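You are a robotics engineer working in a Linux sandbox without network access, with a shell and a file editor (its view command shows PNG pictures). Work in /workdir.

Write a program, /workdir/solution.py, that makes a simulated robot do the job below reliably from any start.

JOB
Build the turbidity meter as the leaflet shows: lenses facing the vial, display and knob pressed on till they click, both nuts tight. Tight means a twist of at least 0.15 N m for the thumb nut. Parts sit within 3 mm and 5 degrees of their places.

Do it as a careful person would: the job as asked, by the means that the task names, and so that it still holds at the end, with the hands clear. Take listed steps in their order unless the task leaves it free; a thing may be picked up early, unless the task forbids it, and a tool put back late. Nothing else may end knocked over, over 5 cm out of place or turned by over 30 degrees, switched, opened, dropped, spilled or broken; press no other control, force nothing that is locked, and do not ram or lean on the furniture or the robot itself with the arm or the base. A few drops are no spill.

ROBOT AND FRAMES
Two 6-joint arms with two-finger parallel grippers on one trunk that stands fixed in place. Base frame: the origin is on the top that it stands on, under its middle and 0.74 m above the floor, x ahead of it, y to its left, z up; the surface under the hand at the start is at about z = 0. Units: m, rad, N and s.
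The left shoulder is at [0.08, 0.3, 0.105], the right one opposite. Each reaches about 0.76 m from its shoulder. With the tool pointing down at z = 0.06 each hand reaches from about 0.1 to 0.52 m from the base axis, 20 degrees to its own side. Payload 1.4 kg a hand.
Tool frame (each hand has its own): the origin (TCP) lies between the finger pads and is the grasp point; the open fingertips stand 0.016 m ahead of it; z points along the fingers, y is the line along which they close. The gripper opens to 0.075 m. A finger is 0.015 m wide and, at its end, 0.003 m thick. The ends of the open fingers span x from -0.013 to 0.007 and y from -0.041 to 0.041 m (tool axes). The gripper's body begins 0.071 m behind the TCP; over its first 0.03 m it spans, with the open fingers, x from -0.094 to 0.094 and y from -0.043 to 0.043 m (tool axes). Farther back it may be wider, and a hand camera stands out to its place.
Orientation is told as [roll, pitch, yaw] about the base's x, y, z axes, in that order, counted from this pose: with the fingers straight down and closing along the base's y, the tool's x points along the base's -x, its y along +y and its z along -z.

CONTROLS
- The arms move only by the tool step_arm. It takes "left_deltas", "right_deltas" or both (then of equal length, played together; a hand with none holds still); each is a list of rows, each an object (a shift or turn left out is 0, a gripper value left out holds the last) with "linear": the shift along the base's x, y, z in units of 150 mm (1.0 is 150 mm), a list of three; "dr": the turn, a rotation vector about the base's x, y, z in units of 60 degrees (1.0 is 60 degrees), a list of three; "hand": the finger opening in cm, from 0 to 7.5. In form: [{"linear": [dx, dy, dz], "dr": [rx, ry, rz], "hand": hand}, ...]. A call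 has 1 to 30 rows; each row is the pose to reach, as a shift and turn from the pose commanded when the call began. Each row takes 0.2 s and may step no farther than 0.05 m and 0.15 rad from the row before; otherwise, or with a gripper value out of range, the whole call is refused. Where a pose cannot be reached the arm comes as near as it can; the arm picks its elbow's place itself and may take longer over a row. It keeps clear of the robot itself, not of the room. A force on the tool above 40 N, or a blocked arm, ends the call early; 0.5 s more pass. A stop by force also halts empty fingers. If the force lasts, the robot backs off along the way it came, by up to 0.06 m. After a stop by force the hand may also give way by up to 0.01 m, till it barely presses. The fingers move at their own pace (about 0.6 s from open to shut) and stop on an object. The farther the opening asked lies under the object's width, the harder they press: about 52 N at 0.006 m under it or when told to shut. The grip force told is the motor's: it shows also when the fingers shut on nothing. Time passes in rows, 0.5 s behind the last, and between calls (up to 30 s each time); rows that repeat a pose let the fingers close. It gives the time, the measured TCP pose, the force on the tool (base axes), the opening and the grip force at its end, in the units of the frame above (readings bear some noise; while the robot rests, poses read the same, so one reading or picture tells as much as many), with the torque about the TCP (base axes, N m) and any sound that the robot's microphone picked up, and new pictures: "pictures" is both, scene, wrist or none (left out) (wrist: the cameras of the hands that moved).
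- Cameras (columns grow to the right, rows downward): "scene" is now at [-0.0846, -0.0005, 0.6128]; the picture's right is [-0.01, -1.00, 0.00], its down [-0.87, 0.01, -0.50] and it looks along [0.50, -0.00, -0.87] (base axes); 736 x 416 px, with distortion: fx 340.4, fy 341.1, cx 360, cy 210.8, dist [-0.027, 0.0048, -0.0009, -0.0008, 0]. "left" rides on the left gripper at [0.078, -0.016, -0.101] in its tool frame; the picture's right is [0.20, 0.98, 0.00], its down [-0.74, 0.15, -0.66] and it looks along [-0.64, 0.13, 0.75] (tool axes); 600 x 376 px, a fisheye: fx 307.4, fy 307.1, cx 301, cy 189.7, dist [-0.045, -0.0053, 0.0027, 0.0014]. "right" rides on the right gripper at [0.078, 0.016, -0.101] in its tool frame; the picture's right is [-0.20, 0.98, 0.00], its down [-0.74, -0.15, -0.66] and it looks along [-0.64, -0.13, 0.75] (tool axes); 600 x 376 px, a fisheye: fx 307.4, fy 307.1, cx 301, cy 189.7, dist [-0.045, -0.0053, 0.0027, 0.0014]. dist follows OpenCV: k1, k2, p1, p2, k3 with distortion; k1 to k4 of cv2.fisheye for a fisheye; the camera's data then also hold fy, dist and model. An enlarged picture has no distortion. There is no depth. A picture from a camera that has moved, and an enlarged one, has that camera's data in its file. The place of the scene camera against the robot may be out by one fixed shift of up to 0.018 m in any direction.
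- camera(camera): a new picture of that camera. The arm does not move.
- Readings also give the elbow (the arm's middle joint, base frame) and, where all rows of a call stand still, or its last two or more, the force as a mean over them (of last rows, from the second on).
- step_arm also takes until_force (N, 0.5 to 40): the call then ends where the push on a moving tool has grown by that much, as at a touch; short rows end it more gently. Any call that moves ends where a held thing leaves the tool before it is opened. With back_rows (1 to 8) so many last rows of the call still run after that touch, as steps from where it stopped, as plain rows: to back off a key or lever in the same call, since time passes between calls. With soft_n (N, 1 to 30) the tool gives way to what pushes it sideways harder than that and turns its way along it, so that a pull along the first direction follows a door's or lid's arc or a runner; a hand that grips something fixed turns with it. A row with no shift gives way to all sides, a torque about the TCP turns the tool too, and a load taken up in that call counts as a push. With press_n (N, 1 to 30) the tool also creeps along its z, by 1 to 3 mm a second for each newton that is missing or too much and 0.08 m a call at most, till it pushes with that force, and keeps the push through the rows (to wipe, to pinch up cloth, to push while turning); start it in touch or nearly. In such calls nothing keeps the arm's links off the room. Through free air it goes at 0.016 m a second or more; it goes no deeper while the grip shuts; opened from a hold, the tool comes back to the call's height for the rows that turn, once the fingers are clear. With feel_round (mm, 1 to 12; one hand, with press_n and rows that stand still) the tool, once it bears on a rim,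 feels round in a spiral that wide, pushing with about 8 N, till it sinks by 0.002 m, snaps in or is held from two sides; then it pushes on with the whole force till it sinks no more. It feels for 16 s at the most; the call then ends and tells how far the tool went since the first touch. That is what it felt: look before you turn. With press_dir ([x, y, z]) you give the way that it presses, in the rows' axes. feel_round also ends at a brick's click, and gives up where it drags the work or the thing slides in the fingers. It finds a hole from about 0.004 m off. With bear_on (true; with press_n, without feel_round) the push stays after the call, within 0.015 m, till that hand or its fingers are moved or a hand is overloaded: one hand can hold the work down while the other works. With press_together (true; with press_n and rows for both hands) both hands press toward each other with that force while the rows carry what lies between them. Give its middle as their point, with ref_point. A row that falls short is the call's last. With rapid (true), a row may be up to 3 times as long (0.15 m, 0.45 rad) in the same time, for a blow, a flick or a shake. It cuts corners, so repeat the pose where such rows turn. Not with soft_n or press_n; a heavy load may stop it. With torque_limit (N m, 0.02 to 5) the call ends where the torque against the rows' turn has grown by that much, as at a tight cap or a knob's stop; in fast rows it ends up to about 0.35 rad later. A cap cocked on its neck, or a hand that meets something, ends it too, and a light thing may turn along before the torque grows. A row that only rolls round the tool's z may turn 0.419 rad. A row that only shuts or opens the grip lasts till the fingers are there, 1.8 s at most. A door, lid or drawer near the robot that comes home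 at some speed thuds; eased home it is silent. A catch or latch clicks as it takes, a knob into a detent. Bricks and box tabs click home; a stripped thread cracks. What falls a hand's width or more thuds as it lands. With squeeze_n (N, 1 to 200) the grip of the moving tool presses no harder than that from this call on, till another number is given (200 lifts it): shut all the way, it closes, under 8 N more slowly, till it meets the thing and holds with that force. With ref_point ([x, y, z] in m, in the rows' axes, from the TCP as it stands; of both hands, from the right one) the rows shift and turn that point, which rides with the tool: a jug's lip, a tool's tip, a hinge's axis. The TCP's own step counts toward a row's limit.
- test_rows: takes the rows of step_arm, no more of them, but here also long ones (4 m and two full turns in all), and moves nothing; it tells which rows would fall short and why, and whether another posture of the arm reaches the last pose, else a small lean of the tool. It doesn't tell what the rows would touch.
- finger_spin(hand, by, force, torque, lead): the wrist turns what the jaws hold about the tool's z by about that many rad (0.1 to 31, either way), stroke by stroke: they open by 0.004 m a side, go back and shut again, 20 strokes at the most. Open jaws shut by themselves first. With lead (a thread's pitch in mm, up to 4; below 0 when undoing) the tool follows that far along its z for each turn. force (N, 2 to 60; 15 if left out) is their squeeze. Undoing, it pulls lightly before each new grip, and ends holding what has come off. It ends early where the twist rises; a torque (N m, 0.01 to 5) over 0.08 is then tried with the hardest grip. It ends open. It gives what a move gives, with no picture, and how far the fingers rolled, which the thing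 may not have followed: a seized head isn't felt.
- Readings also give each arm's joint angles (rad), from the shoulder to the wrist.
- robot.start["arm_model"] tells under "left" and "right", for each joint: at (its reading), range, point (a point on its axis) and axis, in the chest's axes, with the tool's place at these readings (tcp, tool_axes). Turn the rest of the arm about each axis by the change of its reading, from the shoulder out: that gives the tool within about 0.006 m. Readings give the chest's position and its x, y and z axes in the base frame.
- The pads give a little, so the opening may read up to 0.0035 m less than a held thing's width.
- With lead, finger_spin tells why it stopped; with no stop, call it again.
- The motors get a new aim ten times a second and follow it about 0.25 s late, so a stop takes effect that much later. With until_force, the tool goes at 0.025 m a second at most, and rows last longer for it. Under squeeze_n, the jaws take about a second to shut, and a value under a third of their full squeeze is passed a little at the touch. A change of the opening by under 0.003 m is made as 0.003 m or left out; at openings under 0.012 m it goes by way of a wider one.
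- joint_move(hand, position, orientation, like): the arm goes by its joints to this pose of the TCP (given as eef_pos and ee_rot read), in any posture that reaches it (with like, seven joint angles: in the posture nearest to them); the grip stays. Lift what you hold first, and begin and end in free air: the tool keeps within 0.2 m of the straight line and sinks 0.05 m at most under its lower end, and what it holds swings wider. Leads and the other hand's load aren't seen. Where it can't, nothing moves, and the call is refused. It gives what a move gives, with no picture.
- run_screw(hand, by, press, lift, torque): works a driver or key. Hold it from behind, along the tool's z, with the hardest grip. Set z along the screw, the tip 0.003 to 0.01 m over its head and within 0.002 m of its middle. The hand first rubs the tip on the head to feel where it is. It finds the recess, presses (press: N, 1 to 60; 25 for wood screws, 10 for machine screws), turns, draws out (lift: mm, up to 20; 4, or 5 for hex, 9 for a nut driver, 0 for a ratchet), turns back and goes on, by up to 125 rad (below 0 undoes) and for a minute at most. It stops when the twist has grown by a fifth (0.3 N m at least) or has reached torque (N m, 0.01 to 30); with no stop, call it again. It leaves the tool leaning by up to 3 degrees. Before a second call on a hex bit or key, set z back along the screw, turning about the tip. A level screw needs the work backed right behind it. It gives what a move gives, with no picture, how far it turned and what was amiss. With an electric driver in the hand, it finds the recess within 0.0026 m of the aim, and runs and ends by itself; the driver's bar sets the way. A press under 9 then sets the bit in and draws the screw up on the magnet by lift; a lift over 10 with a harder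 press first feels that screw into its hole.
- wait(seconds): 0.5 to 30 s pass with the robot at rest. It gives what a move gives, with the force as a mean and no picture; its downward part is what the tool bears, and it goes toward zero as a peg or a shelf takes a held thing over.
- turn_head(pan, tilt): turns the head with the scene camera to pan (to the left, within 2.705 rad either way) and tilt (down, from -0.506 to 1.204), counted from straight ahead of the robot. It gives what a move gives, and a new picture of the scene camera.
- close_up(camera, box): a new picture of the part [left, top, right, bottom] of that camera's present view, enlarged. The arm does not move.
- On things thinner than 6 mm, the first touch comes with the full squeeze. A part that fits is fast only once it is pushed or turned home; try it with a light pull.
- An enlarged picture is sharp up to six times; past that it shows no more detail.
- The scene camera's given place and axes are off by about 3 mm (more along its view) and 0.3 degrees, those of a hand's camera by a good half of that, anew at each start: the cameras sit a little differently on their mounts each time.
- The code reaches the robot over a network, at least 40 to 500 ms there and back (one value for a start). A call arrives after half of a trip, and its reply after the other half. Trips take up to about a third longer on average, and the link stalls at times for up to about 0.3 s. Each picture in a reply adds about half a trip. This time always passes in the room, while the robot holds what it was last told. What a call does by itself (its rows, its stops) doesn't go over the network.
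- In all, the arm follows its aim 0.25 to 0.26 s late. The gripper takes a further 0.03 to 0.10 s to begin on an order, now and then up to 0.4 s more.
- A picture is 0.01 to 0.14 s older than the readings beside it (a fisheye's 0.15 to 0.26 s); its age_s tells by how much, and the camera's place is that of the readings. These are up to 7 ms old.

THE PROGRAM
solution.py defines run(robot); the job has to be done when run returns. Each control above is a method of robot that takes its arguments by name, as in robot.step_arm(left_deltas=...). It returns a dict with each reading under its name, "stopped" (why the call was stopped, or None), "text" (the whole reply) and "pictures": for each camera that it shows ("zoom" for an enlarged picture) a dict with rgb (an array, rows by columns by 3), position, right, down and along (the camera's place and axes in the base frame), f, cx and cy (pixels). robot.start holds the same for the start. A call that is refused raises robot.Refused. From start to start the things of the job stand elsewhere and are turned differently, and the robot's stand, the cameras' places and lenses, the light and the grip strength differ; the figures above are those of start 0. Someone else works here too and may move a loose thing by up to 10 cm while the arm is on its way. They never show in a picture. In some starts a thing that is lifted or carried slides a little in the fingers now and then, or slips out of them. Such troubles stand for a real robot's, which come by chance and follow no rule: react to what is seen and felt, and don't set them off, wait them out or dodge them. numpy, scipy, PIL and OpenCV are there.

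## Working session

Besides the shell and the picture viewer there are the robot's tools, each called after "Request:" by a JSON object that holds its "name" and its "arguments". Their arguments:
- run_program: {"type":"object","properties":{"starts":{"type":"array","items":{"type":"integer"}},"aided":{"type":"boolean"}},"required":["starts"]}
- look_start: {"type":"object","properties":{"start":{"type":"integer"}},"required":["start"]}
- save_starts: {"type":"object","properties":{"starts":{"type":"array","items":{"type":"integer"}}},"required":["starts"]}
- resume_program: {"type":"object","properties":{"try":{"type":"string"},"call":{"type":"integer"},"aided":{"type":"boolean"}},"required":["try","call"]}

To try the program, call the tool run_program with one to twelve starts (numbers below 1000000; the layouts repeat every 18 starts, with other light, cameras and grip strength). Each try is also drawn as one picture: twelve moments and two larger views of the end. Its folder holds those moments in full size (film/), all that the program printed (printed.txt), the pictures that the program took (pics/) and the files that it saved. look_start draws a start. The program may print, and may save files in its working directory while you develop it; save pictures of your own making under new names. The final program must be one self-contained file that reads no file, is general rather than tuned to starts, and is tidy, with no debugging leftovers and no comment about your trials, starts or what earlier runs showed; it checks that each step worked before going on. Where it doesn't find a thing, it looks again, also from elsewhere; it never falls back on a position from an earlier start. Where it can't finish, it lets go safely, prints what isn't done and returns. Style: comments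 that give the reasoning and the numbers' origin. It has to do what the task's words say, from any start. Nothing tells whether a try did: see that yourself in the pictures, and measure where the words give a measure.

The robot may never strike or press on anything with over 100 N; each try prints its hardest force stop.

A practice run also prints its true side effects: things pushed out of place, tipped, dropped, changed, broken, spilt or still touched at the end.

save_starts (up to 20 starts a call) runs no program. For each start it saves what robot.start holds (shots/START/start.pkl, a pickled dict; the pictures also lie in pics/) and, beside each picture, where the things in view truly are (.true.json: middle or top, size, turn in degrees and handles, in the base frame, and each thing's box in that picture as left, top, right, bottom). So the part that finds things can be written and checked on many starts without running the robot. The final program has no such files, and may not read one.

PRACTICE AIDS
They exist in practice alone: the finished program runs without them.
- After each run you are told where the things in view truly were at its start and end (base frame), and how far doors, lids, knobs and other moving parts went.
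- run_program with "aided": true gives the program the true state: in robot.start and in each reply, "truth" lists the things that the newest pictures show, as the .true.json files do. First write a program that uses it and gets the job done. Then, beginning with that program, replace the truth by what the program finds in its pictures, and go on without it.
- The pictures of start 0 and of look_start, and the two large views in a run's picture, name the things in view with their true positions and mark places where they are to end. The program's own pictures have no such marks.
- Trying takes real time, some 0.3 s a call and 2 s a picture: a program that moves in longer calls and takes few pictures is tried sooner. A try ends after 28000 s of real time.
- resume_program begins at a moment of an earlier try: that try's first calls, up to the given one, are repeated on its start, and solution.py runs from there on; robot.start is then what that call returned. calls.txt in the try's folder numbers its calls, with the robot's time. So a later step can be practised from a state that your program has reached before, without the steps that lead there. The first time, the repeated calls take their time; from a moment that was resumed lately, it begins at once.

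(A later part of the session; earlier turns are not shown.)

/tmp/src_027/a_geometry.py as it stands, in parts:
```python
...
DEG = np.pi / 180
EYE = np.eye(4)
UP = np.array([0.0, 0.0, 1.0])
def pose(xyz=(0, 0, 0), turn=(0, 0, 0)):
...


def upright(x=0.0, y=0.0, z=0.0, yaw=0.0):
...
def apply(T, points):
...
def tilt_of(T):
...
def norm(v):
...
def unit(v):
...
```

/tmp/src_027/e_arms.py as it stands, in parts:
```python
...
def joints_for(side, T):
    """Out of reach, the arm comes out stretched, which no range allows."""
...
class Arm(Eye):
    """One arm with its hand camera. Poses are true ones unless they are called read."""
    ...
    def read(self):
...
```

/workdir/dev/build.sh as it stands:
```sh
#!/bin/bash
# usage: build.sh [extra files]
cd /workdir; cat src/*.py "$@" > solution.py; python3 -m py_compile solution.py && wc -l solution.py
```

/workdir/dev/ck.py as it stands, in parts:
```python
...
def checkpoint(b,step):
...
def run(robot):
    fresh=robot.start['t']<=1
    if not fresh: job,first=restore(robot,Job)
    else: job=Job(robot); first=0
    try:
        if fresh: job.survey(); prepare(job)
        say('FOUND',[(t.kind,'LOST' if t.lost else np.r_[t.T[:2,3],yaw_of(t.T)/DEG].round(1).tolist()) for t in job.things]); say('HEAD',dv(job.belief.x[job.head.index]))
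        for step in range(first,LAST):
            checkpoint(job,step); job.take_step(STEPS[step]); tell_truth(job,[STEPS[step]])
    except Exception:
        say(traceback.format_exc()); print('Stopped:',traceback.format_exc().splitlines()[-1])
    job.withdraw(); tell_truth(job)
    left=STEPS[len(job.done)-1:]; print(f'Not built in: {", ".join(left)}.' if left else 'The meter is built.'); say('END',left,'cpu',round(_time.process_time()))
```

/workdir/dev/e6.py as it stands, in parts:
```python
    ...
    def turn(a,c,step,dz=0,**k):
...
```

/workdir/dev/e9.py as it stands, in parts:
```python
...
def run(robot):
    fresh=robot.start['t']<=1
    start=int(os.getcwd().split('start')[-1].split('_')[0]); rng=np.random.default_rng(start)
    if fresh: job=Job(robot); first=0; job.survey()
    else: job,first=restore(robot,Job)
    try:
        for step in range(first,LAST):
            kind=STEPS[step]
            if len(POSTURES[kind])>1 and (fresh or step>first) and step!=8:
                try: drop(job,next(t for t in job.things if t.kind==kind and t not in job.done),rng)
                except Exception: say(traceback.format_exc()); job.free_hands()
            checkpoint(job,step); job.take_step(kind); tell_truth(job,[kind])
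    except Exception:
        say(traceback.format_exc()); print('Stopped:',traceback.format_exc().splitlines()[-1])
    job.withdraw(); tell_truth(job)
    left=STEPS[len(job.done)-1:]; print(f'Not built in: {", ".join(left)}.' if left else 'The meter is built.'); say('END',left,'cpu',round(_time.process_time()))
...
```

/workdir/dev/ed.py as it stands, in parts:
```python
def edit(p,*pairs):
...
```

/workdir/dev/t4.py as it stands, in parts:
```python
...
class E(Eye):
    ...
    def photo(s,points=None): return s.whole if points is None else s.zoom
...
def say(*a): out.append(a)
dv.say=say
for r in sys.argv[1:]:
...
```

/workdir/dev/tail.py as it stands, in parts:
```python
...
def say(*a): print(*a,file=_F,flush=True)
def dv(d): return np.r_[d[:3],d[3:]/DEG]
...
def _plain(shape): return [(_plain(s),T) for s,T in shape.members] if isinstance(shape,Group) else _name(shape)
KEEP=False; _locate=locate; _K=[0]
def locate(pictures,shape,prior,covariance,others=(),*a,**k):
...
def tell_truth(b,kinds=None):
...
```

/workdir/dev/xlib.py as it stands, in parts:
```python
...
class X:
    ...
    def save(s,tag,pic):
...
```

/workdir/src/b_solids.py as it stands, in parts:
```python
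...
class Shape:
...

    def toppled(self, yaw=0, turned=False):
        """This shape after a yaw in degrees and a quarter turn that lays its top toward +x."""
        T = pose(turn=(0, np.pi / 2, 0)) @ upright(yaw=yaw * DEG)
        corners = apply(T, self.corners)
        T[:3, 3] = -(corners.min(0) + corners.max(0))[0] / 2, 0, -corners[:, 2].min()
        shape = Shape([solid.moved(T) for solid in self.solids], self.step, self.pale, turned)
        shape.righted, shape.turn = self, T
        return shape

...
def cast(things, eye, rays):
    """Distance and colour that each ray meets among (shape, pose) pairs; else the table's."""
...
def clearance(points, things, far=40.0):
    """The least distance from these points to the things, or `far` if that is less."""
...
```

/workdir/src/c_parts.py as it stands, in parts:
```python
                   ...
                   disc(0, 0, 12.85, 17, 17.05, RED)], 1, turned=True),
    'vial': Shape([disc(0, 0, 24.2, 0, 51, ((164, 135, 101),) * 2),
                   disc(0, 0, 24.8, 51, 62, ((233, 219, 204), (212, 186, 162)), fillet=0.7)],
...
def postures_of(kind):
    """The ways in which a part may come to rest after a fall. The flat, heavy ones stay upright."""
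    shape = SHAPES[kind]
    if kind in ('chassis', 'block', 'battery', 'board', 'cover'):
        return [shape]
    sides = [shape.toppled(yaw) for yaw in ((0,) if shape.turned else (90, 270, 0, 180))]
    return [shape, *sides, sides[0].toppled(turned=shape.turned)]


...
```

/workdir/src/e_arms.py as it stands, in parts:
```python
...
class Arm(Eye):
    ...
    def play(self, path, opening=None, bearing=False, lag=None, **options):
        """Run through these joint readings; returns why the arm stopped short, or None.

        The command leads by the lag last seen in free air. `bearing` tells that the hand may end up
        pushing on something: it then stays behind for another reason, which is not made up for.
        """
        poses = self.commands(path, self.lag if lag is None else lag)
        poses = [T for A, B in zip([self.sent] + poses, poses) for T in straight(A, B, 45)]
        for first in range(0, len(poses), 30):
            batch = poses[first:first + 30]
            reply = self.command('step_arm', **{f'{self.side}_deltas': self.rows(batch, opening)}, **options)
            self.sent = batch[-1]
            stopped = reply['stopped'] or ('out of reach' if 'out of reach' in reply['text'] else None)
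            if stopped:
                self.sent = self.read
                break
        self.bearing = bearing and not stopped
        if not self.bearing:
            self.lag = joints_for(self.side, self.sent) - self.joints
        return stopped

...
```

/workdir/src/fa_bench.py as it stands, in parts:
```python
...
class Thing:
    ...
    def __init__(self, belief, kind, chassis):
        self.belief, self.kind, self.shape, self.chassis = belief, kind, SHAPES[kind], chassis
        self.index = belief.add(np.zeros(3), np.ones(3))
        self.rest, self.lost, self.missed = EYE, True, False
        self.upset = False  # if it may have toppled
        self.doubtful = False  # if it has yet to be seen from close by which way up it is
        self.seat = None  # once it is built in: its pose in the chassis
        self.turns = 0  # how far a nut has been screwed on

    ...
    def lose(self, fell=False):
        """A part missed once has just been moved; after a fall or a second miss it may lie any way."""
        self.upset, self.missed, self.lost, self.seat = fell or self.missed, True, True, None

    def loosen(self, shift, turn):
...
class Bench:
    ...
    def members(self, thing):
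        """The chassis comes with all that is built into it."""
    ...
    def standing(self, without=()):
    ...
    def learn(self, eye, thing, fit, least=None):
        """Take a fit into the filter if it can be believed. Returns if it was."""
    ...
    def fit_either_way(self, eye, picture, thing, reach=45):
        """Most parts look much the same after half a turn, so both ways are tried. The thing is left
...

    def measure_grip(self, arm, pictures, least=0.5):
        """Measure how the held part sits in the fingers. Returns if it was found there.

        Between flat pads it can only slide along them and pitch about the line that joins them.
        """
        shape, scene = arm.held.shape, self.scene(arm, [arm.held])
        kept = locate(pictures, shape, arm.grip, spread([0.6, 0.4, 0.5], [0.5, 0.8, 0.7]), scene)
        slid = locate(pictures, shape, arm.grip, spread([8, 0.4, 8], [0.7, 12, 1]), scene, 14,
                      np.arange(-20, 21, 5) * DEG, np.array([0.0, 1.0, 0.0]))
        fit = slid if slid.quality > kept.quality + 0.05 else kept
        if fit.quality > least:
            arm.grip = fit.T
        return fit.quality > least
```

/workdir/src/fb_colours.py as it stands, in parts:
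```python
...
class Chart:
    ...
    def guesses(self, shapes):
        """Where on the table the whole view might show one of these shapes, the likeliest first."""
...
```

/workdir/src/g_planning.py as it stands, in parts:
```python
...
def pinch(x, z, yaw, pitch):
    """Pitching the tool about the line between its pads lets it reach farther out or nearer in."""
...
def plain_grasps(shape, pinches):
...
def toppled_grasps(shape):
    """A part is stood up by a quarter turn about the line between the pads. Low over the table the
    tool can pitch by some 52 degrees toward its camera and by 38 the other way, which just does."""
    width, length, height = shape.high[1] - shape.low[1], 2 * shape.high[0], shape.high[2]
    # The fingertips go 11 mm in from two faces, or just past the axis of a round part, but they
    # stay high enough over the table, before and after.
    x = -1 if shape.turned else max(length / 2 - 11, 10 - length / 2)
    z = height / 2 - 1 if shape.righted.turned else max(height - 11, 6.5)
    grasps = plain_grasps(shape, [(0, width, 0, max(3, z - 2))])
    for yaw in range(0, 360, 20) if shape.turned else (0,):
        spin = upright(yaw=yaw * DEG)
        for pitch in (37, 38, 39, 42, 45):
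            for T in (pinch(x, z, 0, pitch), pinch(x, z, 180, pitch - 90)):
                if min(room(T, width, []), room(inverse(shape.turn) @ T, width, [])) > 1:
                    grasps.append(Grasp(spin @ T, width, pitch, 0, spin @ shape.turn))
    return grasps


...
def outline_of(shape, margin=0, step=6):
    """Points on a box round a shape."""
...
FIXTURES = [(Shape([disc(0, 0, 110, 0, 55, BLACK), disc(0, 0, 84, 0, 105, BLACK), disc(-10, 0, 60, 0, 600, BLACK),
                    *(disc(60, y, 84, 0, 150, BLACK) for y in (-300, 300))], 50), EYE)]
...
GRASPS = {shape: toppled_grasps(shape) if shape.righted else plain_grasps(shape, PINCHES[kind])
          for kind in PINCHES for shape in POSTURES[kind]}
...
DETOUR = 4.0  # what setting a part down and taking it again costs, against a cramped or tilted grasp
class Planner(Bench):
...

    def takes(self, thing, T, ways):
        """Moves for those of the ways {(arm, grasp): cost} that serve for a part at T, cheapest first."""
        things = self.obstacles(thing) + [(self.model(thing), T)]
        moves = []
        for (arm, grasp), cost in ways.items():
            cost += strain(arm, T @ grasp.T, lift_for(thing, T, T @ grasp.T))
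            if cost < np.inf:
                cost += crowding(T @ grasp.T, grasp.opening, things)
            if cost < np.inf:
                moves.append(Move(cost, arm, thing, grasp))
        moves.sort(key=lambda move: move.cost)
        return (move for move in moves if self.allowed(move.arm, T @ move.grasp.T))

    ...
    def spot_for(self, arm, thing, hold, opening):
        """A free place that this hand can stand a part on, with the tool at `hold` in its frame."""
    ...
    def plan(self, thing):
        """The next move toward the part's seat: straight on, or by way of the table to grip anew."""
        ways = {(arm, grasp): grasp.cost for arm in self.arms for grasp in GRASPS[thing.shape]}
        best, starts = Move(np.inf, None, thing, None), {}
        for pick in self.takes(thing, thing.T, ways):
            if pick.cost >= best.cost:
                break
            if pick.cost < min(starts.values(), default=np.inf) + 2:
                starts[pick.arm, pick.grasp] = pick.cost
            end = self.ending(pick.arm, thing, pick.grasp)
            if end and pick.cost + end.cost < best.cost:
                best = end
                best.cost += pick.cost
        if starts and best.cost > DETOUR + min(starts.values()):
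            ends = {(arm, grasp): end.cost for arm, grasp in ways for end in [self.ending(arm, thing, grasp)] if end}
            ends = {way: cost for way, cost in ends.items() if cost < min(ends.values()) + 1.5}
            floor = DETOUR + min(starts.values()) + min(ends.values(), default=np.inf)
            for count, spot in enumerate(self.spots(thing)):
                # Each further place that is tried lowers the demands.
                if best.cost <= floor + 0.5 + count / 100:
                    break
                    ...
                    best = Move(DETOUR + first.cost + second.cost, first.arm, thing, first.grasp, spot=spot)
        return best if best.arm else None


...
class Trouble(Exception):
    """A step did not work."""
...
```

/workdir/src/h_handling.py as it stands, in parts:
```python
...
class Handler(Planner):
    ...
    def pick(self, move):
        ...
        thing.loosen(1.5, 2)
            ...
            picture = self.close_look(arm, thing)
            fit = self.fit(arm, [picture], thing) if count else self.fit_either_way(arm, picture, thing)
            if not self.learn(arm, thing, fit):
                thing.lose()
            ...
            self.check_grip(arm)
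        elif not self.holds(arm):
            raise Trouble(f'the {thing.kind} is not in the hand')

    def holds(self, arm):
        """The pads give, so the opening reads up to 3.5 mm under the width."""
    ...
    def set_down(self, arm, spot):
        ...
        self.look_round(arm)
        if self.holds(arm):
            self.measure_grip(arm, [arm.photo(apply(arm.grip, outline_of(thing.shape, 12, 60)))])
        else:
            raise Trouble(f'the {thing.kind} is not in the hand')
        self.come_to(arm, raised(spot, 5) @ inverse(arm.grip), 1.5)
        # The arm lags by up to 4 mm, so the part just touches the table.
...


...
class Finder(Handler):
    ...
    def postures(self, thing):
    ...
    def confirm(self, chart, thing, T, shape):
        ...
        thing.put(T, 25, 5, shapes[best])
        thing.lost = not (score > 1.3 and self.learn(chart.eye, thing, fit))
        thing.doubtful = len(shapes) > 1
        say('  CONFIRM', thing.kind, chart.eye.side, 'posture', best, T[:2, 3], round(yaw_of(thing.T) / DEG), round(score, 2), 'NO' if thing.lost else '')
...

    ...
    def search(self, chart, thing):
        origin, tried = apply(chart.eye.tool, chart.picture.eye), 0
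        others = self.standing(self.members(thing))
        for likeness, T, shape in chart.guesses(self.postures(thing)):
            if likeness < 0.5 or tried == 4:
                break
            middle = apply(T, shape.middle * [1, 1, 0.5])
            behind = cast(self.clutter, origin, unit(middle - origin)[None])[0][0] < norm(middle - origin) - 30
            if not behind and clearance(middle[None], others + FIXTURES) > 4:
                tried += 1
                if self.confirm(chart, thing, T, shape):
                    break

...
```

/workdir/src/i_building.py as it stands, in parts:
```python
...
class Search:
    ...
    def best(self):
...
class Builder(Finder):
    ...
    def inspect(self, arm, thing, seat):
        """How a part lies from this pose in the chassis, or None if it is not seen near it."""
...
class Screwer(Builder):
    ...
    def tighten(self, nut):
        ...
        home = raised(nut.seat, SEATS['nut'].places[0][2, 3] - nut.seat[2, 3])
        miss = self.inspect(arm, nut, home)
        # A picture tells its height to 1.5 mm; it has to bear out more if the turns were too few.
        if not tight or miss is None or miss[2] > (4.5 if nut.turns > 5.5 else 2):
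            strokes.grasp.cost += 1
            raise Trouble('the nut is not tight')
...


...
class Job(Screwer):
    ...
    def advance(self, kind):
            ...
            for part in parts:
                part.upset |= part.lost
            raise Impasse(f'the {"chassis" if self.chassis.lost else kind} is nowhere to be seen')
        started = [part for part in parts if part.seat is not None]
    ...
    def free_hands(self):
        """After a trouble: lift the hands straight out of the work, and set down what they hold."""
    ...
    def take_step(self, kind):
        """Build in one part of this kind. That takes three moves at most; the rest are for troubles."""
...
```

```bash
cd /workdir; cat dev/show.py | head -20; grep -n "CONFIRM vial right posture 1" runs/030_start15/log.txt | head -2; sed -n "$(grep -n 'CONFIRM vial right posture 1' runs/030_start15/log.txt | sed -n 2p | cut -d: -f1)"',+0p' runs/030_start15/log.txt; n=$(grep -n 'CONFIRM vial right posture 1' runs/030_start15/log.txt | sed -n 2p | cut -d: -f1); sed -n "$((n-7)),${n}p" runs/030_start15/log.txt | cut -c1-80; python3 dev/show.py 3 520 030_start15:117,118,pics/869_scene.png
```

```text
import sys,cv2,glob
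sys.path.insert(0,'/workdir/dev')
from sheet import sheet
# usage: show.py cols width run:num,num ...
cols,w=int(sys.argv[1]),int(sys.argv[2]); ims=[];lab=[]
for a in sys.argv[3:]:
    r,ns=a.split(':'); d=sorted(glob.glob(f'/workdir/runs/{r}'))[-1]
    for n in ns.split(','):
        f=f'{d}/fit{int(n):03d}.jpg' if n.isdigit() else sorted(glob.glob(f'{d}/{n}'))[-1]
        im=cv2.imread(f)
        if im is None: continue
        ims.append(im[...,::-1]); lab.append(r+':'+n)
sheet(ims,lab,cols=cols,w=w,h=int(w*max(i.shape[0]/i.shape[1] for i in ims).__format__('.2f').__float__()) if 0 else int(w*min(1,max(i.shape[0]/i.shape[1] for i in ims))))
2038:  CONFIRM vial right posture 1 [ 342.13 -333.22] 0 0.74 NO
2061:  CONFIRM vial right posture 1 [ 341.64 -336.02] 7 0.94 NO
  CONFIRM vial right posture 1 [ 341.64 -336.02] 7 0.94 NO
   JUDGE vial vial 0.44
   fit691 vial1 q=0.24 n=260 d [-5.5   2.56  0.46 -0.03  0.1   7.38] sd [0.42 0.
   fit692 vial1 q=0.11 n=249 d [-7.38  4.41  0.38 -0.01  0.1  12.41] sd [0.4  0.
   WAYS vial 0.24 0.11
   JUDGE vial vial1 0.7 0.24
   fit693 vial2 q=0.09 n=259 d [-5.45  0.84 -0.08  0.02  0.01  0.02] sd [0.4  0.
   JUDGE vial vial2 0.61 0.09
  CONFIRM vial right posture 1 [ 341.64 -336.02] 7 0.94 NO
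```

View /tmp/s.png

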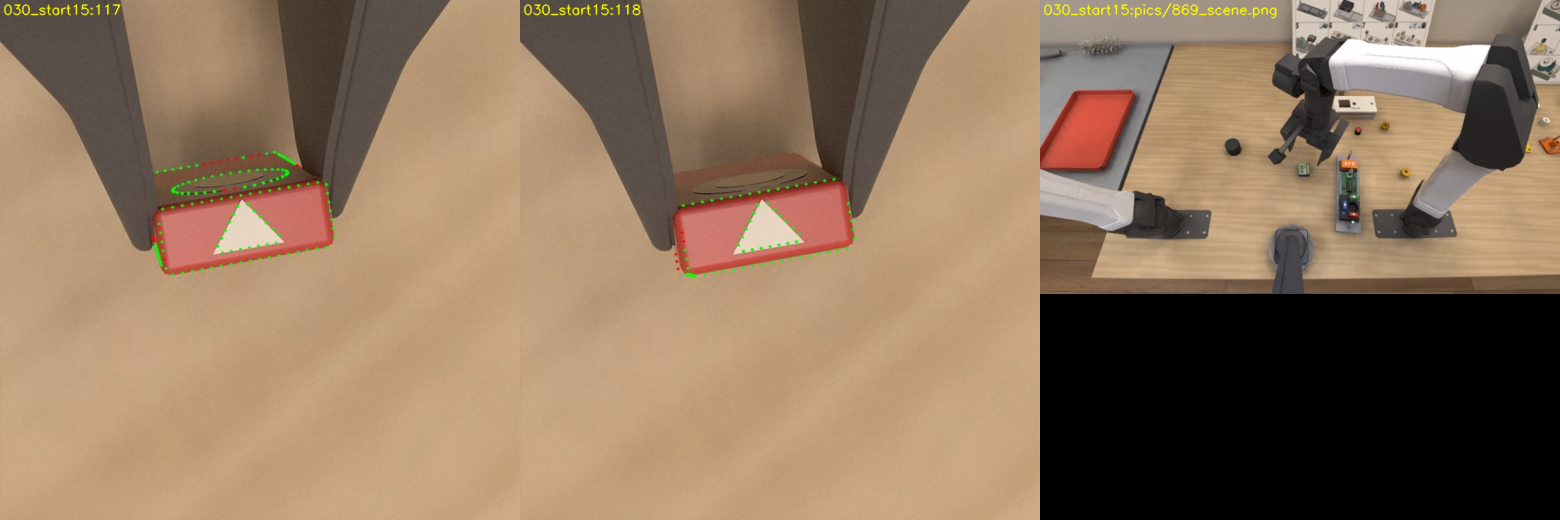

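```bash
cd /workdir; ls runs/030_start15/pics/*scene.png | sort -V | tail -2; p=$(ls runs/030_start15/pics/*scene.png | sort -V | tail -2 | head -1); python3 - <<E
import cv2
im=cv2.imread('$p'); cv2.imwrite('runs/030_start15/crop.png',cv2.resize(im[100:220,430:590],None,fx=4,fy=4,interpolation=cv2.INTER_CUBIC))
E
python3 dev/show.py 3 520 030_start15:691,crop.png 030_start1:668
```

```text
runs/030_start15/pics/1513_scene.png
runs/030_start15/pics/1580_scene.png
```

View /tmp/s.png

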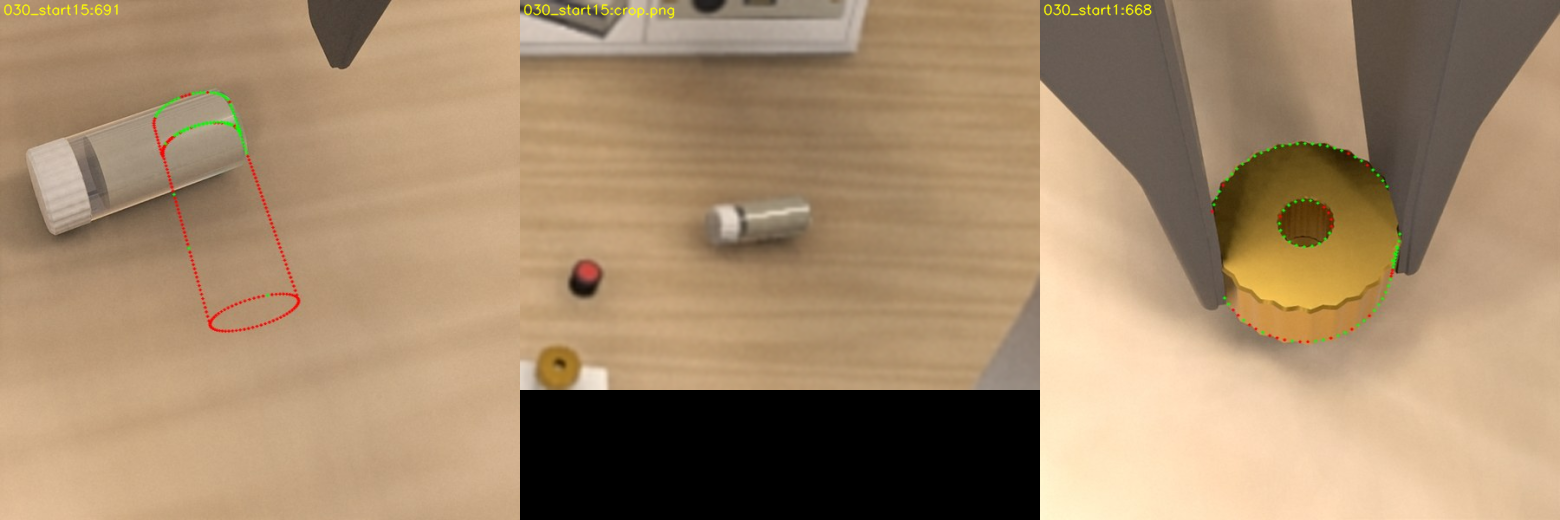

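```bash
cd /workdir/dev; python3 - <<'E'
from ed import edit
edit('b_solids.py',
("""    def toppled(self, yaw=0, turned=False):
        \"\"\"This shape after a yaw in degrees and a quarter turn that lays its top toward +x.\"\"\"
        T = pose(turn=(0, np.pi / 2, 0)) @ upright(yaw=yaw * DEG)
""","""    def toppled(self, yaw=0, fall=90, turned=False):
        \"\"\"This shape after a yaw and a fall toward +x, both in degrees.\"\"\"
        T = pose(turn=(0, fall * DEG, 0)) @ upright(yaw=yaw * DEG)
"""))
edit('c_parts.py',
("((164, 135, 101),) * 2)","((168, 156, 135), (164, 135, 101)))"),
("""    return [shape, *sides, sides[0].toppled(turned=shape.turned)]
""","""    leaning = [shape.toppled(fall=54)] if kind == 'nut' else []  # on the rims of its foot and its head
    return [shape, *sides, sides[0].toppled(turned=shape.turned), *leaning]
"""))
edit('e_arms.py',
("""            self.lag = joints_for(self.side, self.sent) - self.joints
""","""            # More than 0.06 rad is no friction: the robot is holding the arm back from its body.
            self.lag = np.clip(joints_for(self.side, self.sent) - self.joints, -0.06, 0.06)
"""))
edit('fa_bench.py',
("""        self.rest, self.lost, self.missed = EYE, True, False
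""","""        self.rest, self.lost = EYE, True
        self.misses = []  # the places where a hand has sought it in vain
"""),
("""        self.upset, self.missed, self.lost, self.seat = fell or self.missed, True, True, None
""","""        if not fell:
            self.misses.append(self.T[:3, 3])
        self.upset, self.lost, self.seat = self.upset or fell or len(self.misses) > 1, True, None
"""),
("""    def measure_grip(self, arm, pictures, least=0.5):""","""    def measure_grip(self, arm, pictures, least=0.5, margin=0.05):"""),
("""        Between flat pads it can only slide along them and pitch about the line that joins them.
""","""        Between flat pads it can only slide along them and pitch about the line that joins them.
        That is believed if it explains more of the edges, by the margin.
"""),
("kept.quality + 0.05 else","kept.quality + margin else"))
edit('g_planning.py',
("""    \"\"\"A part is stood up by a quarter turn about the line between the pads. Low over the table the
    tool can pitch by some 52 degrees toward its camera and by 38 the other way, which just does.\"\"\"
    width, length, height = shape.high[1] - shape.low[1], 2 * shape.high[0], shape.high[2]
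    # The fingertips go 11 mm in from two faces, or just past the axis of a round part, but they
    # stay high enough over the table, before and after.
    x = -1 if shape.turned else max(length / 2 - 11, 10 - length / 2)
    z = height / 2 - 1 if shape.righted.turned else max(height - 11, 6.5)
    grasps = plain_grasps(shape, [(0, width, 0, max(3, z - 2))])
    for yaw in range(0, 360, 20) if shape.turned else (0,):
        spin = upright(yaw=yaw * DEG)
        for pitch in (37, 38, 39, 42, 45):
            for T in (pinch(x, z, 0, pitch), pinch(x, z, 180, pitch - 90)):
""","""    \"\"\"A part is stood up by a turn about the line between the pads. Low over the table the tool can
    pitch by some 52 degrees toward its camera and by 38 the other way, just a quarter turn.\"\"\"
    length, width, height = shape.high - shape.low
    # The fingertips go 11 mm in from two faces, or just past the axis of a round part, but they
    # stay high enough over the table, before and after.
    x, _, z = apply(shape.turn, max(shape.righted.high[2] - 11, 10) * UP)
    x = -1 if shape.turned else x
    z = z - 1 if shape.righted.turned else max(height - 11, 6.5)
    pinches = [(0, width, 0, max(3, z - 2)), (90, length, 0, max(3, z - 2))]
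    grasps = plain_grasps(shape, pinches[:1] if shape.righted.turned else pinches)
    for yaw in range(0, 360, 20) if shape.turned else (0,):
        spin = upright(yaw=yaw * DEG)
        for pitch in (37, 38, 39, 42, 45):
            for T in (pinch(x, z, 0, pitch), pinch(x, z, 180, pitch - tilt_of(shape.turn) / DEG)):
"""),
("""        return best if best.arm else None
""","""        return best if best.arm else self.make_room(thing)

    def make_room(self, thing):
        \"\"\"A move that takes a close neighbour of this part out of the way, or None.\"\"\"
        points = apply(thing.T, outline_of(thing.shape))
        for other in self.loose:
            if other not in (thing, self.chassis) and clearance(points, [(other.shape, other.T)]) < 19:
                ways = {(arm, grasp): grasp.cost + 5 * DETOUR for arm in self.arms for grasp in GRASPS[other.shape]}
                for move in itertools.islice(self.takes(other, other.T, ways), 4):
                    move.spot = self.spot_for(move.arm, other, move.grasp.T, move.grasp.opening)
                    if move.spot is not None:
                        return move
        return None
"""))
edit('h_handling.py',
("""            fit = self.fit(arm, [picture], thing) if count else self.fit_either_way(arm, picture, thing)
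""","""            known = count or thing.shape.righted
            fit = self.fit(arm, [picture], thing) if known else self.fit_either_way(arm, picture, thing)
"""),
("""        if self.holds(arm):
            self.measure_grip(arm, [arm.photo(apply(arm.grip, outline_of(thing.shape, 12, 60)))])
        else:
            raise Trouble(f'the {thing.kind} is not in the hand')
""","""        if not self.holds(arm):
            raise Trouble(f'the {thing.kind} is not in the hand')
        self.measure_grip(arm, [arm.photo(apply(arm.grip, outline_of(thing.shape, 12, 60)))], margin=0.2)
"""),
("""        thing.lost = not (score > 1.3 and self.learn(chart.eye, thing, fit))
""","""        # True matches score 1.5 to 1.9. Among several postures, a false one is likelier to come close.
        thing.lost = not (score > (1.45 if thing.upset else 1.3) and self.learn(chart.eye, thing, fit))
"""),
("""        others = self.standing(self.members(thing))
        for likeness, T, shape in chart.guesses(self.postures(thing)):
            if likeness < 0.5 or tried == 4:
                break
            middle = apply(T, shape.middle * [1, 1, 0.5])
            behind = cast(self.clutter, origin, unit(middle - origin)[None])[0][0] < norm(middle - origin) - 30
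            if not behind and clearance(middle[None], others + FIXTURES) > 4:
""","""        others = self.standing(self.members(thing))
        screens = self.clutter + [(part.shape, part.T) for part in self.built if thing is not self.chassis]
        for likeness, T, shape in chart.guesses(self.postures(thing)):
            if likeness < 0.5 or tried == 7:
                break
            middle = apply(T, shape.middle * [1, 1, 0.5])
            behind = cast(screens, origin, unit(middle - origin)[None])[0][0] < norm(middle - origin) - 30
            refuted = sum(norm(T[:3, 3] - place) < 15 for place in thing.misses) > 1
            if not behind and not refuted and clearance(middle[None], others + FIXTURES) > 4:
"""))
edit('i_building.py',
("""                part.upset |= part.lost
""","""                part.upset, part.misses = part.upset or part.lost, []
"""),
("""        miss = self.inspect(arm, nut, home)
        # A picture tells its height to 1.5 mm; it has to bear out more if the turns were too few.
        if not tight or miss is None or miss[2] > (4.5 if nut.turns > 5.5 else 2):
""","""        if tight and nut.turns < 5.5:
            # Tight too soon: it may be cocked on the thread, and then it stands high.
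            miss = self.inspect(arm, nut, home)
            tight = miss is not None and miss[2] < 2
        if not tight:
"""))
edit('g_planning.py',("""        ways = {(arm, grasp): grasp.cost for arm in self.arms for grasp in GRASPS[thing.shape]}
        best, starts""","""        ways = self.ways_for(thing)
        best, starts"""),
("""                ways = {(arm, grasp): grasp.cost + 5 * DETOUR for arm in self.arms for grasp in GRASPS[other.shape]}
                for move in itertools.islice(self.takes(other, other.T, ways), 4):
                    move.spot = self.spot_for(move.arm, other, move.grasp.T, move.grasp.opening)
""","""                for move in itertools.islice(self.takes(other, other.T, self.ways_for(other)), 4):
                    move.spot = self.spot_for(move.arm, other, move.grasp.T, move.grasp.opening)
                    move.cost += 5 * DETOUR
"""),
("""    def takes(self, thing, T, ways):""","""    def ways_for(self, thing):
        return {(arm, grasp): grasp.cost for arm in self.arms for grasp in GRASPS[thing.shape]}

    def takes(self, thing, T, ways):"""))
s=open('tail.py').read()
s=s.replace("KEEP=False;","""_play=Arm.play; LAGS=[]
def play(self,*a,**k):
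    r=_play(self,*a,**k)
    if not self.bearing: LAGS.append(joints_for(self.side,self.sent)-self.joints); np.save('lags.npy',LAGS) if len(LAGS)%50==0 else None
    return r
Arm.play=play
KEEP=False;""")
open('tail.py','w').write(s)
E
cd ..; dev/build.sh dev/tail.py dev/ck.py dev/e9.py; cd dev; cat t3.py; python3 t3.py | head -50; python3 t4.py 028_start2 028_start8 | grep -E "nut|vial"
```

```text
2389 solution.py
from dv import *
for kind in POSTURES:
    for k,s in enumerate(POSTURES[kind][1:],1):
        G=[g for g in GRASPS[s] if g.turn is not None][:8 if not s.turned else len([g for g in GRASPS[s] if g.turn is not None])//18]
        tip=lambda T:(T@TIP)[[0,2],3].round(1)
        print(kind,k,(s.high-s.low).round(1),len(s.samples),[(round(np.degrees(np.arcsin(g.T[2,0]))),round(room(g.T,g.width,[]),1),round(room(inverse(g.turn)@g.T,g.width,[]),1)) for g in G], G and (tip(G[0].T),tip(inverse(G[0].turn)@G[0].T)))
lamp 1 [33.  20.   8.2] 460 [(37, np.float64(1.6), 8), (-52, np.float64(1.5), 8), (-51, np.float64(4.1), 8), (-48, np.float64(5.5), np.float64(6.4))] (array([5.5, 6.5]), array([-0., 22.]))
lamp 2 [33.  20.   8.3] 460 [(37, np.float64(1.6), 8), (-52, np.float64(1.5), 8), (-51, np.float64(4.1), 8), (-48, np.float64(5.5), np.float64(6.4))] (array([5.5, 6.5]), array([ 0., 22.]))
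lamp 3 [33.   8.2 20. ] 460 [(37, np.float64(4.1), 8), (-53, np.float64(1.3), 8), (38, np.float64(2.0), 8), (-52, np.float64(4.0), 8), (-51, np.float64(6.6), 8), (-48, np.float64(8.0), np.float64(6.4))] (array([5.5, 9. ]), array([ 1., 22.]))
lamp 4 [33.   8.2 20. ] 460 [(37, np.float64(4.1), 8), (-53, np.float64(1.3), 8), (38, np.float64(2.0), 8), (-52, np.float64(4.0), 8), (-51, np.float64(6.6), 8), (-48, np.float64(8.0), np.float64(6.4))] (array([5.5, 9. ]), array([-1., 22.]))
lamp 5 [ 8.2 20.  33. ] 460 [(37, 8, np.float64(2.3)), (-53, 8, np.float64(5.1)), (38, 8, np.float64(5.0)), (-52, 8, np.float64(3.0)), (39, 8, np.float64(7.6)), (42, np.float64(6.4), 8)] (array([ 5.9, 22. ]), array([-5.5, 10. ]))
beam 1 [33.  20.   8.2] 460 [(37, np.float64(1.6), 8), (-52, np.float64(1.5), 8), (-51, np.float64(4.1), 8), (-48, np.float64(5.5), np.float64(6.4))] (array([5.5, 6.5]), array([-0., 22.]))
beam 2 [33.  20.   8.3] 460 [(37, np.float64(1.6), 8), (-52, np.float64(1.5), 8), (-51, np.float64(4.1), 8), (-48, np.float64(5.5), np.float64(6.4))] (array([5.5, 6.5]), array([ 0., 22.]))
beam 3 [33.   8.2 20. ] 460 [(37, np.float64(4.1), 8), (-53, np.float64(1.3), 8), (38, np.float64(2.0), 8), (-52, np.float64(4.0), 8), (-51, np.float64(6.6), 8), (-48, np.float64(8.0), np.float64(6.4))] (array([5.5, 9. ]), array([ 1., 22.]))
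beam 4 [33.   8.2 20. ] 460 [(37, np.float64(4.1), 8), (-53, np.float64(1.3), 8), (38, np.float64(2.0), 8), (-52, np.float64(4.0), 8), (-51, np.float64(6.6), 8), (-48, np.float64(8.0), np.float64(6.4))] (array([5.5, 9. ]), array([-1., 22.]))
beam 5 [ 8.2 20.  33. ] 460 [(37, 8, np.float64(2.3)), (-53, 8, np.float64(5.1)), (38, 8, np.float64(5.0)), (-52, 8, np.float64(3.0)), (39, 8, np.float64(7.6)), (42, np.float64(6.4), 8)] (array([ 5.9, 22. ]), array([-5.5, 10. ]))
scatter 1 [33.  20.   8.2] 460 [(37, np.float64(1.6), 8), (-52, np.float64(1.5), 8), (-51, np.float64(4.1), 8), (-48, np.float64(5.5), np.float64(6.4))] (array([5.5, 6.5]), array([-0., 22.]))
scatter 2 [33.  20.   8.3] 460 [(37, np.float64(1.6), 8), (-52, np.float64(1.5), 8), (-51, np.float64(4.1), 8), (-48, np.float64(5.5), np.float64(6.4))] (array([5.5, 6.5]), array([ 0., 22.]))
scatter 3 [33.   8.2 20. ] 460 [(37, np.float64(4.1), 8), (-53, np.float64(1.3), 8), (38, np.float64(2.0), 8), (-52, np.float64(4.0), 8), (-51, np.float64(6.6), 8), (-48, np.float64(8.0), np.float64(6.4))] (array([5.5, 9. ]), array([ 1., 22.]))
scatter 4 [33.   8.2 20. ] 460 [(37, np.float64(4.1), 8), (-53, np.float64(1.3), 8), (38, np.float64(2.0), 8), (-52, np.float64(4.0), 8), (-51, np.float64(6.6), 8), (-48, np.float64(8.0), np.float64(6.4))] (array([5.5, 9. ]), array([-1., 22.]))
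scatter 5 [ 8.2 20.  33. ] 460 [(37, 8, np.float64(2.3)), (-53, 8, np.float64(5.1)), (38, 8, np.float64(5.0)), (-52, 8, np.float64(3.0)), (39, 8, np.float64(7.6)), (42, np.float64(6.4), 8)] (array([ 5.9, 22. ]), array([-5.5, 10. ]))
display 1 [14. 34. 30.] 600 [(37, 8, np.float64(2.3)), (-53, 8, np.float64(5.1)), (38, 8, np.float64(5.0)), (-52, 8, np.float64(3.0)), (39, 8, np.float64(7.6)), (42, np.float64(3.3), 8)] (array([ 3., 19.]), array([-0., 10.]))
display 2 [14. 34. 30.] 600 [(37, 8, np.float64(2.3)), (-53, 8, np.float64(5.1)), (38, 8, np.float64(5.0)), (-52, 8, np.float64(3.0)), (39, 8, np.float64(7.6)), (42, np.float64(3.3), 8)] (array([ 3., 19.]), array([ 0., 10.]))
display 3 [14.1 30.  34. ] 600 [(37, 8, np.float64(2.3)), (-53, 8, np.float64(5.1)), (38, 8, np.float64(5.0)), (-52, 8, np.float64(3.0)), (39, 8, np.float64(7.6)), (42, np.float64(7.3), 8)] (array([ 3., 23.]), array([-6., 10.]))
display 4 [14.1 30.  34. ] 600 [(37, 8, np.float64(2.3)), (-53, 8, np.float64(5.1)), (38, 8, np.float64(5.0)), (-52, 8, np.float64(3.0)), (39, 8, np.float64(7.6)), (42, np.float64(7.3), 8)] (array([ 3., 23.]), array([ 6., 10.]))
display 5 [30.  34.  14.1] 600 [(37, np.float64(1.6), 8), (-52, np.float64(1.5), 8), (-51, np.float64(4.1), 8), (-48, np.float64(5.5), np.float64(3.3))] (array([4. , 6.5]), array([ 0.5, 19. ]))
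nut 1 [18.  23.9 23.9] 458 [(37, np.float64(6.1), np.float64(2.3)), (-53, np.float64(3.3), np.float64(5.1)), (38, np.float64(3.9), np.float64(5.0)), (-52, np.float64(5.9), np.float64(3.0)), (39, np.float64(1.7), np.float64(7.6))] (array([ 1., 11.]), array([ 1., 10.]))
nut 2 [23.9 23.9 18. ] 458 [(37, np.float64(2.1), np.float64(3.3)), (-52, np.float64(2.0), np.float64(3.9)), (-51, np.float64(4.6), np.float64(1.7))] (array([-1.,  7.]), array([ 2., 11.]))
nut 3 [25.7 23.9 25.9] 458 [(37, np.float64(5.7), 8), (-17, 8, np.float64(4.5)), (38, np.float64(3.5), 8), (-16, 8, np.float64(2.4)), (39, np.float64(1.3), 8)] (array([-0.6, 10.5]), array([0.8, 9.4]))
knob 1 [17.  18.9 18.9] 342 [(37, np.float64(3.6), np.float64(2.3)), (38, np.float64(1.4), np.float64(5.0)), (-52, np.float64(3.4), np.float64(3.0))] (array([1.5, 8.5]), array([ 1., 10.]))
knob 2 [18.9 18.9 17. ] 342 [(-52, np.float64(1.5), np.float64(1.4))] (array([-1. ,  6.5]), array([2. , 8.4]))
vial 1 [62.  24.8 24.8] 460 [(37, np.float64(6.5), 8), (-53, np.float64(3.7), 8), (38, np.float64(4.4), 8), (-52, np.float64(6.4), 8), (39, np.float64(2.2), 8), (-51, 8, 8), (-48, 8, 8), (-45, 8, 8)] (array([20. , 11.4]), array([ 1., 51.]))
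vial 2 [24.8 24.8 62. ] 460 [(37, 8, np.float64(3.7)), (-53, 8, np.float64(6.5)), (38, 8, np.float64(6.4)), (-52, 8, np.float64(4.4)), (39, 8, 8), (-51, 8, np.float64(2.2)), (42, 8, 8), (45, 8, 8)] (array([-1., 51.]), array([-20. ,  11.4]))
hood 1 [34. 40. 40.] 480 [(37, 8, 8), (-53, 8, 8), (38, 8, 8), (-52, 8, 8), (39, 8, 8), (-51, 8, 8), (42, np.float64(3.3), 8), (-48, 8, np.float64(7.3))] (array([ 6., 19.]), array([ 1., 23.]))
hood 2 [40. 40. 34.] 480 [(37, 8, 8), (-53, 8, 8), (38, 8, 8), (-52, 8, 8), (39, 8, 8), (-51, 8, 8), (42, np.float64(7.3), 8), (-48, 8, np.float64(3.3))] (array([-1., 23.]), array([-6., 19.]))Traceback (most recent call last):
  File "/workdir/dev/t4.py", line 25, in <module>
    out.clear(); t0=time.time(); b.confirm(Chart(eye,c*[1,1,0]),th,upright(*c[:2]),th.shape)
                                 ~~~~~~~~~^^^^^^^^^^^^^^^^^^^^^^^^^^^^^^^^^^^^^^^^^^^^^^^^^^
  File "/workdir/src/h_handling.py", line 169, in confirm
    verdicts = [self.judge(chart, picture, thing, shape, T[:3, 3]) for shape in shapes]
                ~~~~~~~~~~^^^^^^^^^^^^^^^^^^^^^^^^^^^^^^^^^^^^^^^^
  File "/workdir/src/h_handling.py", line 161, in judge
    say('   JUDGE', thing.kind, _name(shape), round(likeness, 2), round(fit.quality, 2))
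                                ^^^^^
NameError: name '_name' is not defined
```

```bash
cd /workdir; python3 - <<'E'
s=open('dev/e9.py').read()
s=s.replace("and step!=8:","and step not in [k for k in (1,2,3) if k!=1+start%3]:")
s=s.replace("checkpoint(job,step); job.take_step(kind); tell_truth(job,[kind])","""checkpoint(job,step)
            try: job.take_step(kind)
            except Trouble as e: print('FAILED',e); say('TROUBLE FAILED',e); job.free_hands()
            tell_truth(job,[kind])""")
s=s.replace("t.kind==kind and t not in job.done)","t.kind==kind and t not in job.done and not t.lost)")
open('dev/e9.py','w').write(s)
s=open('dev/t4.py').read().replace("dv.say=say","dv.say=say; dv._name=lambda s:''"); open('dev/t4.py','w').write(s)
E
dev/build.sh dev/tail.py dev/ck.py dev/e9.py; cd dev;  python3 t4.py 028_start2 028_start8 | grep -E "nut|vial"
cat > dsum.sh <<'E'
#!/bin/bash
for d in /workdir/runs/$1_start*; do echo; echo "--- $(basename $d)"; grep -E "DROPPED|EXAMINED|=====|TROUBLE|TRUTH|Error|END" $d/log.txt | awk '/TRUTH/{if(p && $5!="0.06]")printf " t%s", $NF; next} /DROPPED/{p=1; printf "\nDROP %s", $2; next} /EXAMINED/{p=1; printf " > ex%s", $3; next} /=====/{p=0; printf " > %s", ($NF=="turn"||$NF=="spot"?$NF:"seat:" $2); next} {p=0; printf " > [%s]", substr($0,9,42)}'; done
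E
chmod +x dsum.sh
```

```text
2392 solution.py
nut      180 s -> 2      0.87+0.66 0.88+0.69 0.90+0.80 0.89+0.54 [-5.  1.] 0.4s
nut      180 h -> 2      0.93+0.62 0.92+0.37 0.94+0.67 0.93+0.40 [0. 0.] 0.4s
nut      180 h -> 2      0.92+0.60 0.90+0.38 0.93+0.63 0.92+0.55 [ 0. -1.] 0.4s
nut        0 s -> 0      0.96+0.84 0.92+0.51 0.92+0.60 0.92+0.59 [-0. -1.] 0.4s
nut        0 h -> 0      0.97+0.76 0.93+0.34 0.94+0.61 0.95+0.34 [ 0. -0.] 0.4s
nut        0 h -> 0      0.97+0.76 0.92+0.33 0.93+0.25 0.91+0.38 [ 0. -2.] 0.4s
vial       0 s -> 0      0.85+0.88 0.57+0.18 0.48      [-5. -1.] 0.2s
vial       0 h -> 2 LOST 0.39      0.48      0.57+0.61 [ 0. 11.] 0.1s
vial       0 h -> 0 LOST 0.91+0.27 0.55+0.15 0.42      [-2.  0.] 0.2s
nut        0 s -> 0      0.97+0.85 0.92+0.43 0.93+0.70 0.91+0.43 [-2. -1.] 0.4s
nut        0 h -> 0      0.96+0.76 0.92+0.33 0.92+0.19 0.90+0.37 [ 0. -0.] 0.4s
nut        0 h -> 0      0.97+0.78 0.93+0.30 0.94+0.64 0.95+0.45 [-1. -1.] 0.4s
nut       90 s -> 1      0.89+0.31 0.92+0.70 0.89+0.28 0.91+0.50 [-1.  1.] 0.4s
nut       90 h -> 1      0.75+0.30 0.85+0.78 0.79+0.35 0.83+0.28 [-1.  0.] 0.4s
nut       90 h -> 1      0.84+0.28 0.93+0.63 0.86+0.29 0.91+0.34 [-2. -0.] 0.4s
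vial       0 s -> 0 LOST 0.85+0.51 0.60+0.47 0.54      [0. 0.] 0.2s
vial       0 h -> 0 LOST 0.81+0.40 0.58+0.23 0.55      [0. 2.] 0.2s
vial       0 h -> 0      0.89+0.82 0.58+0.14 0.58+0.60 [-0. -1.] 0.2s
```

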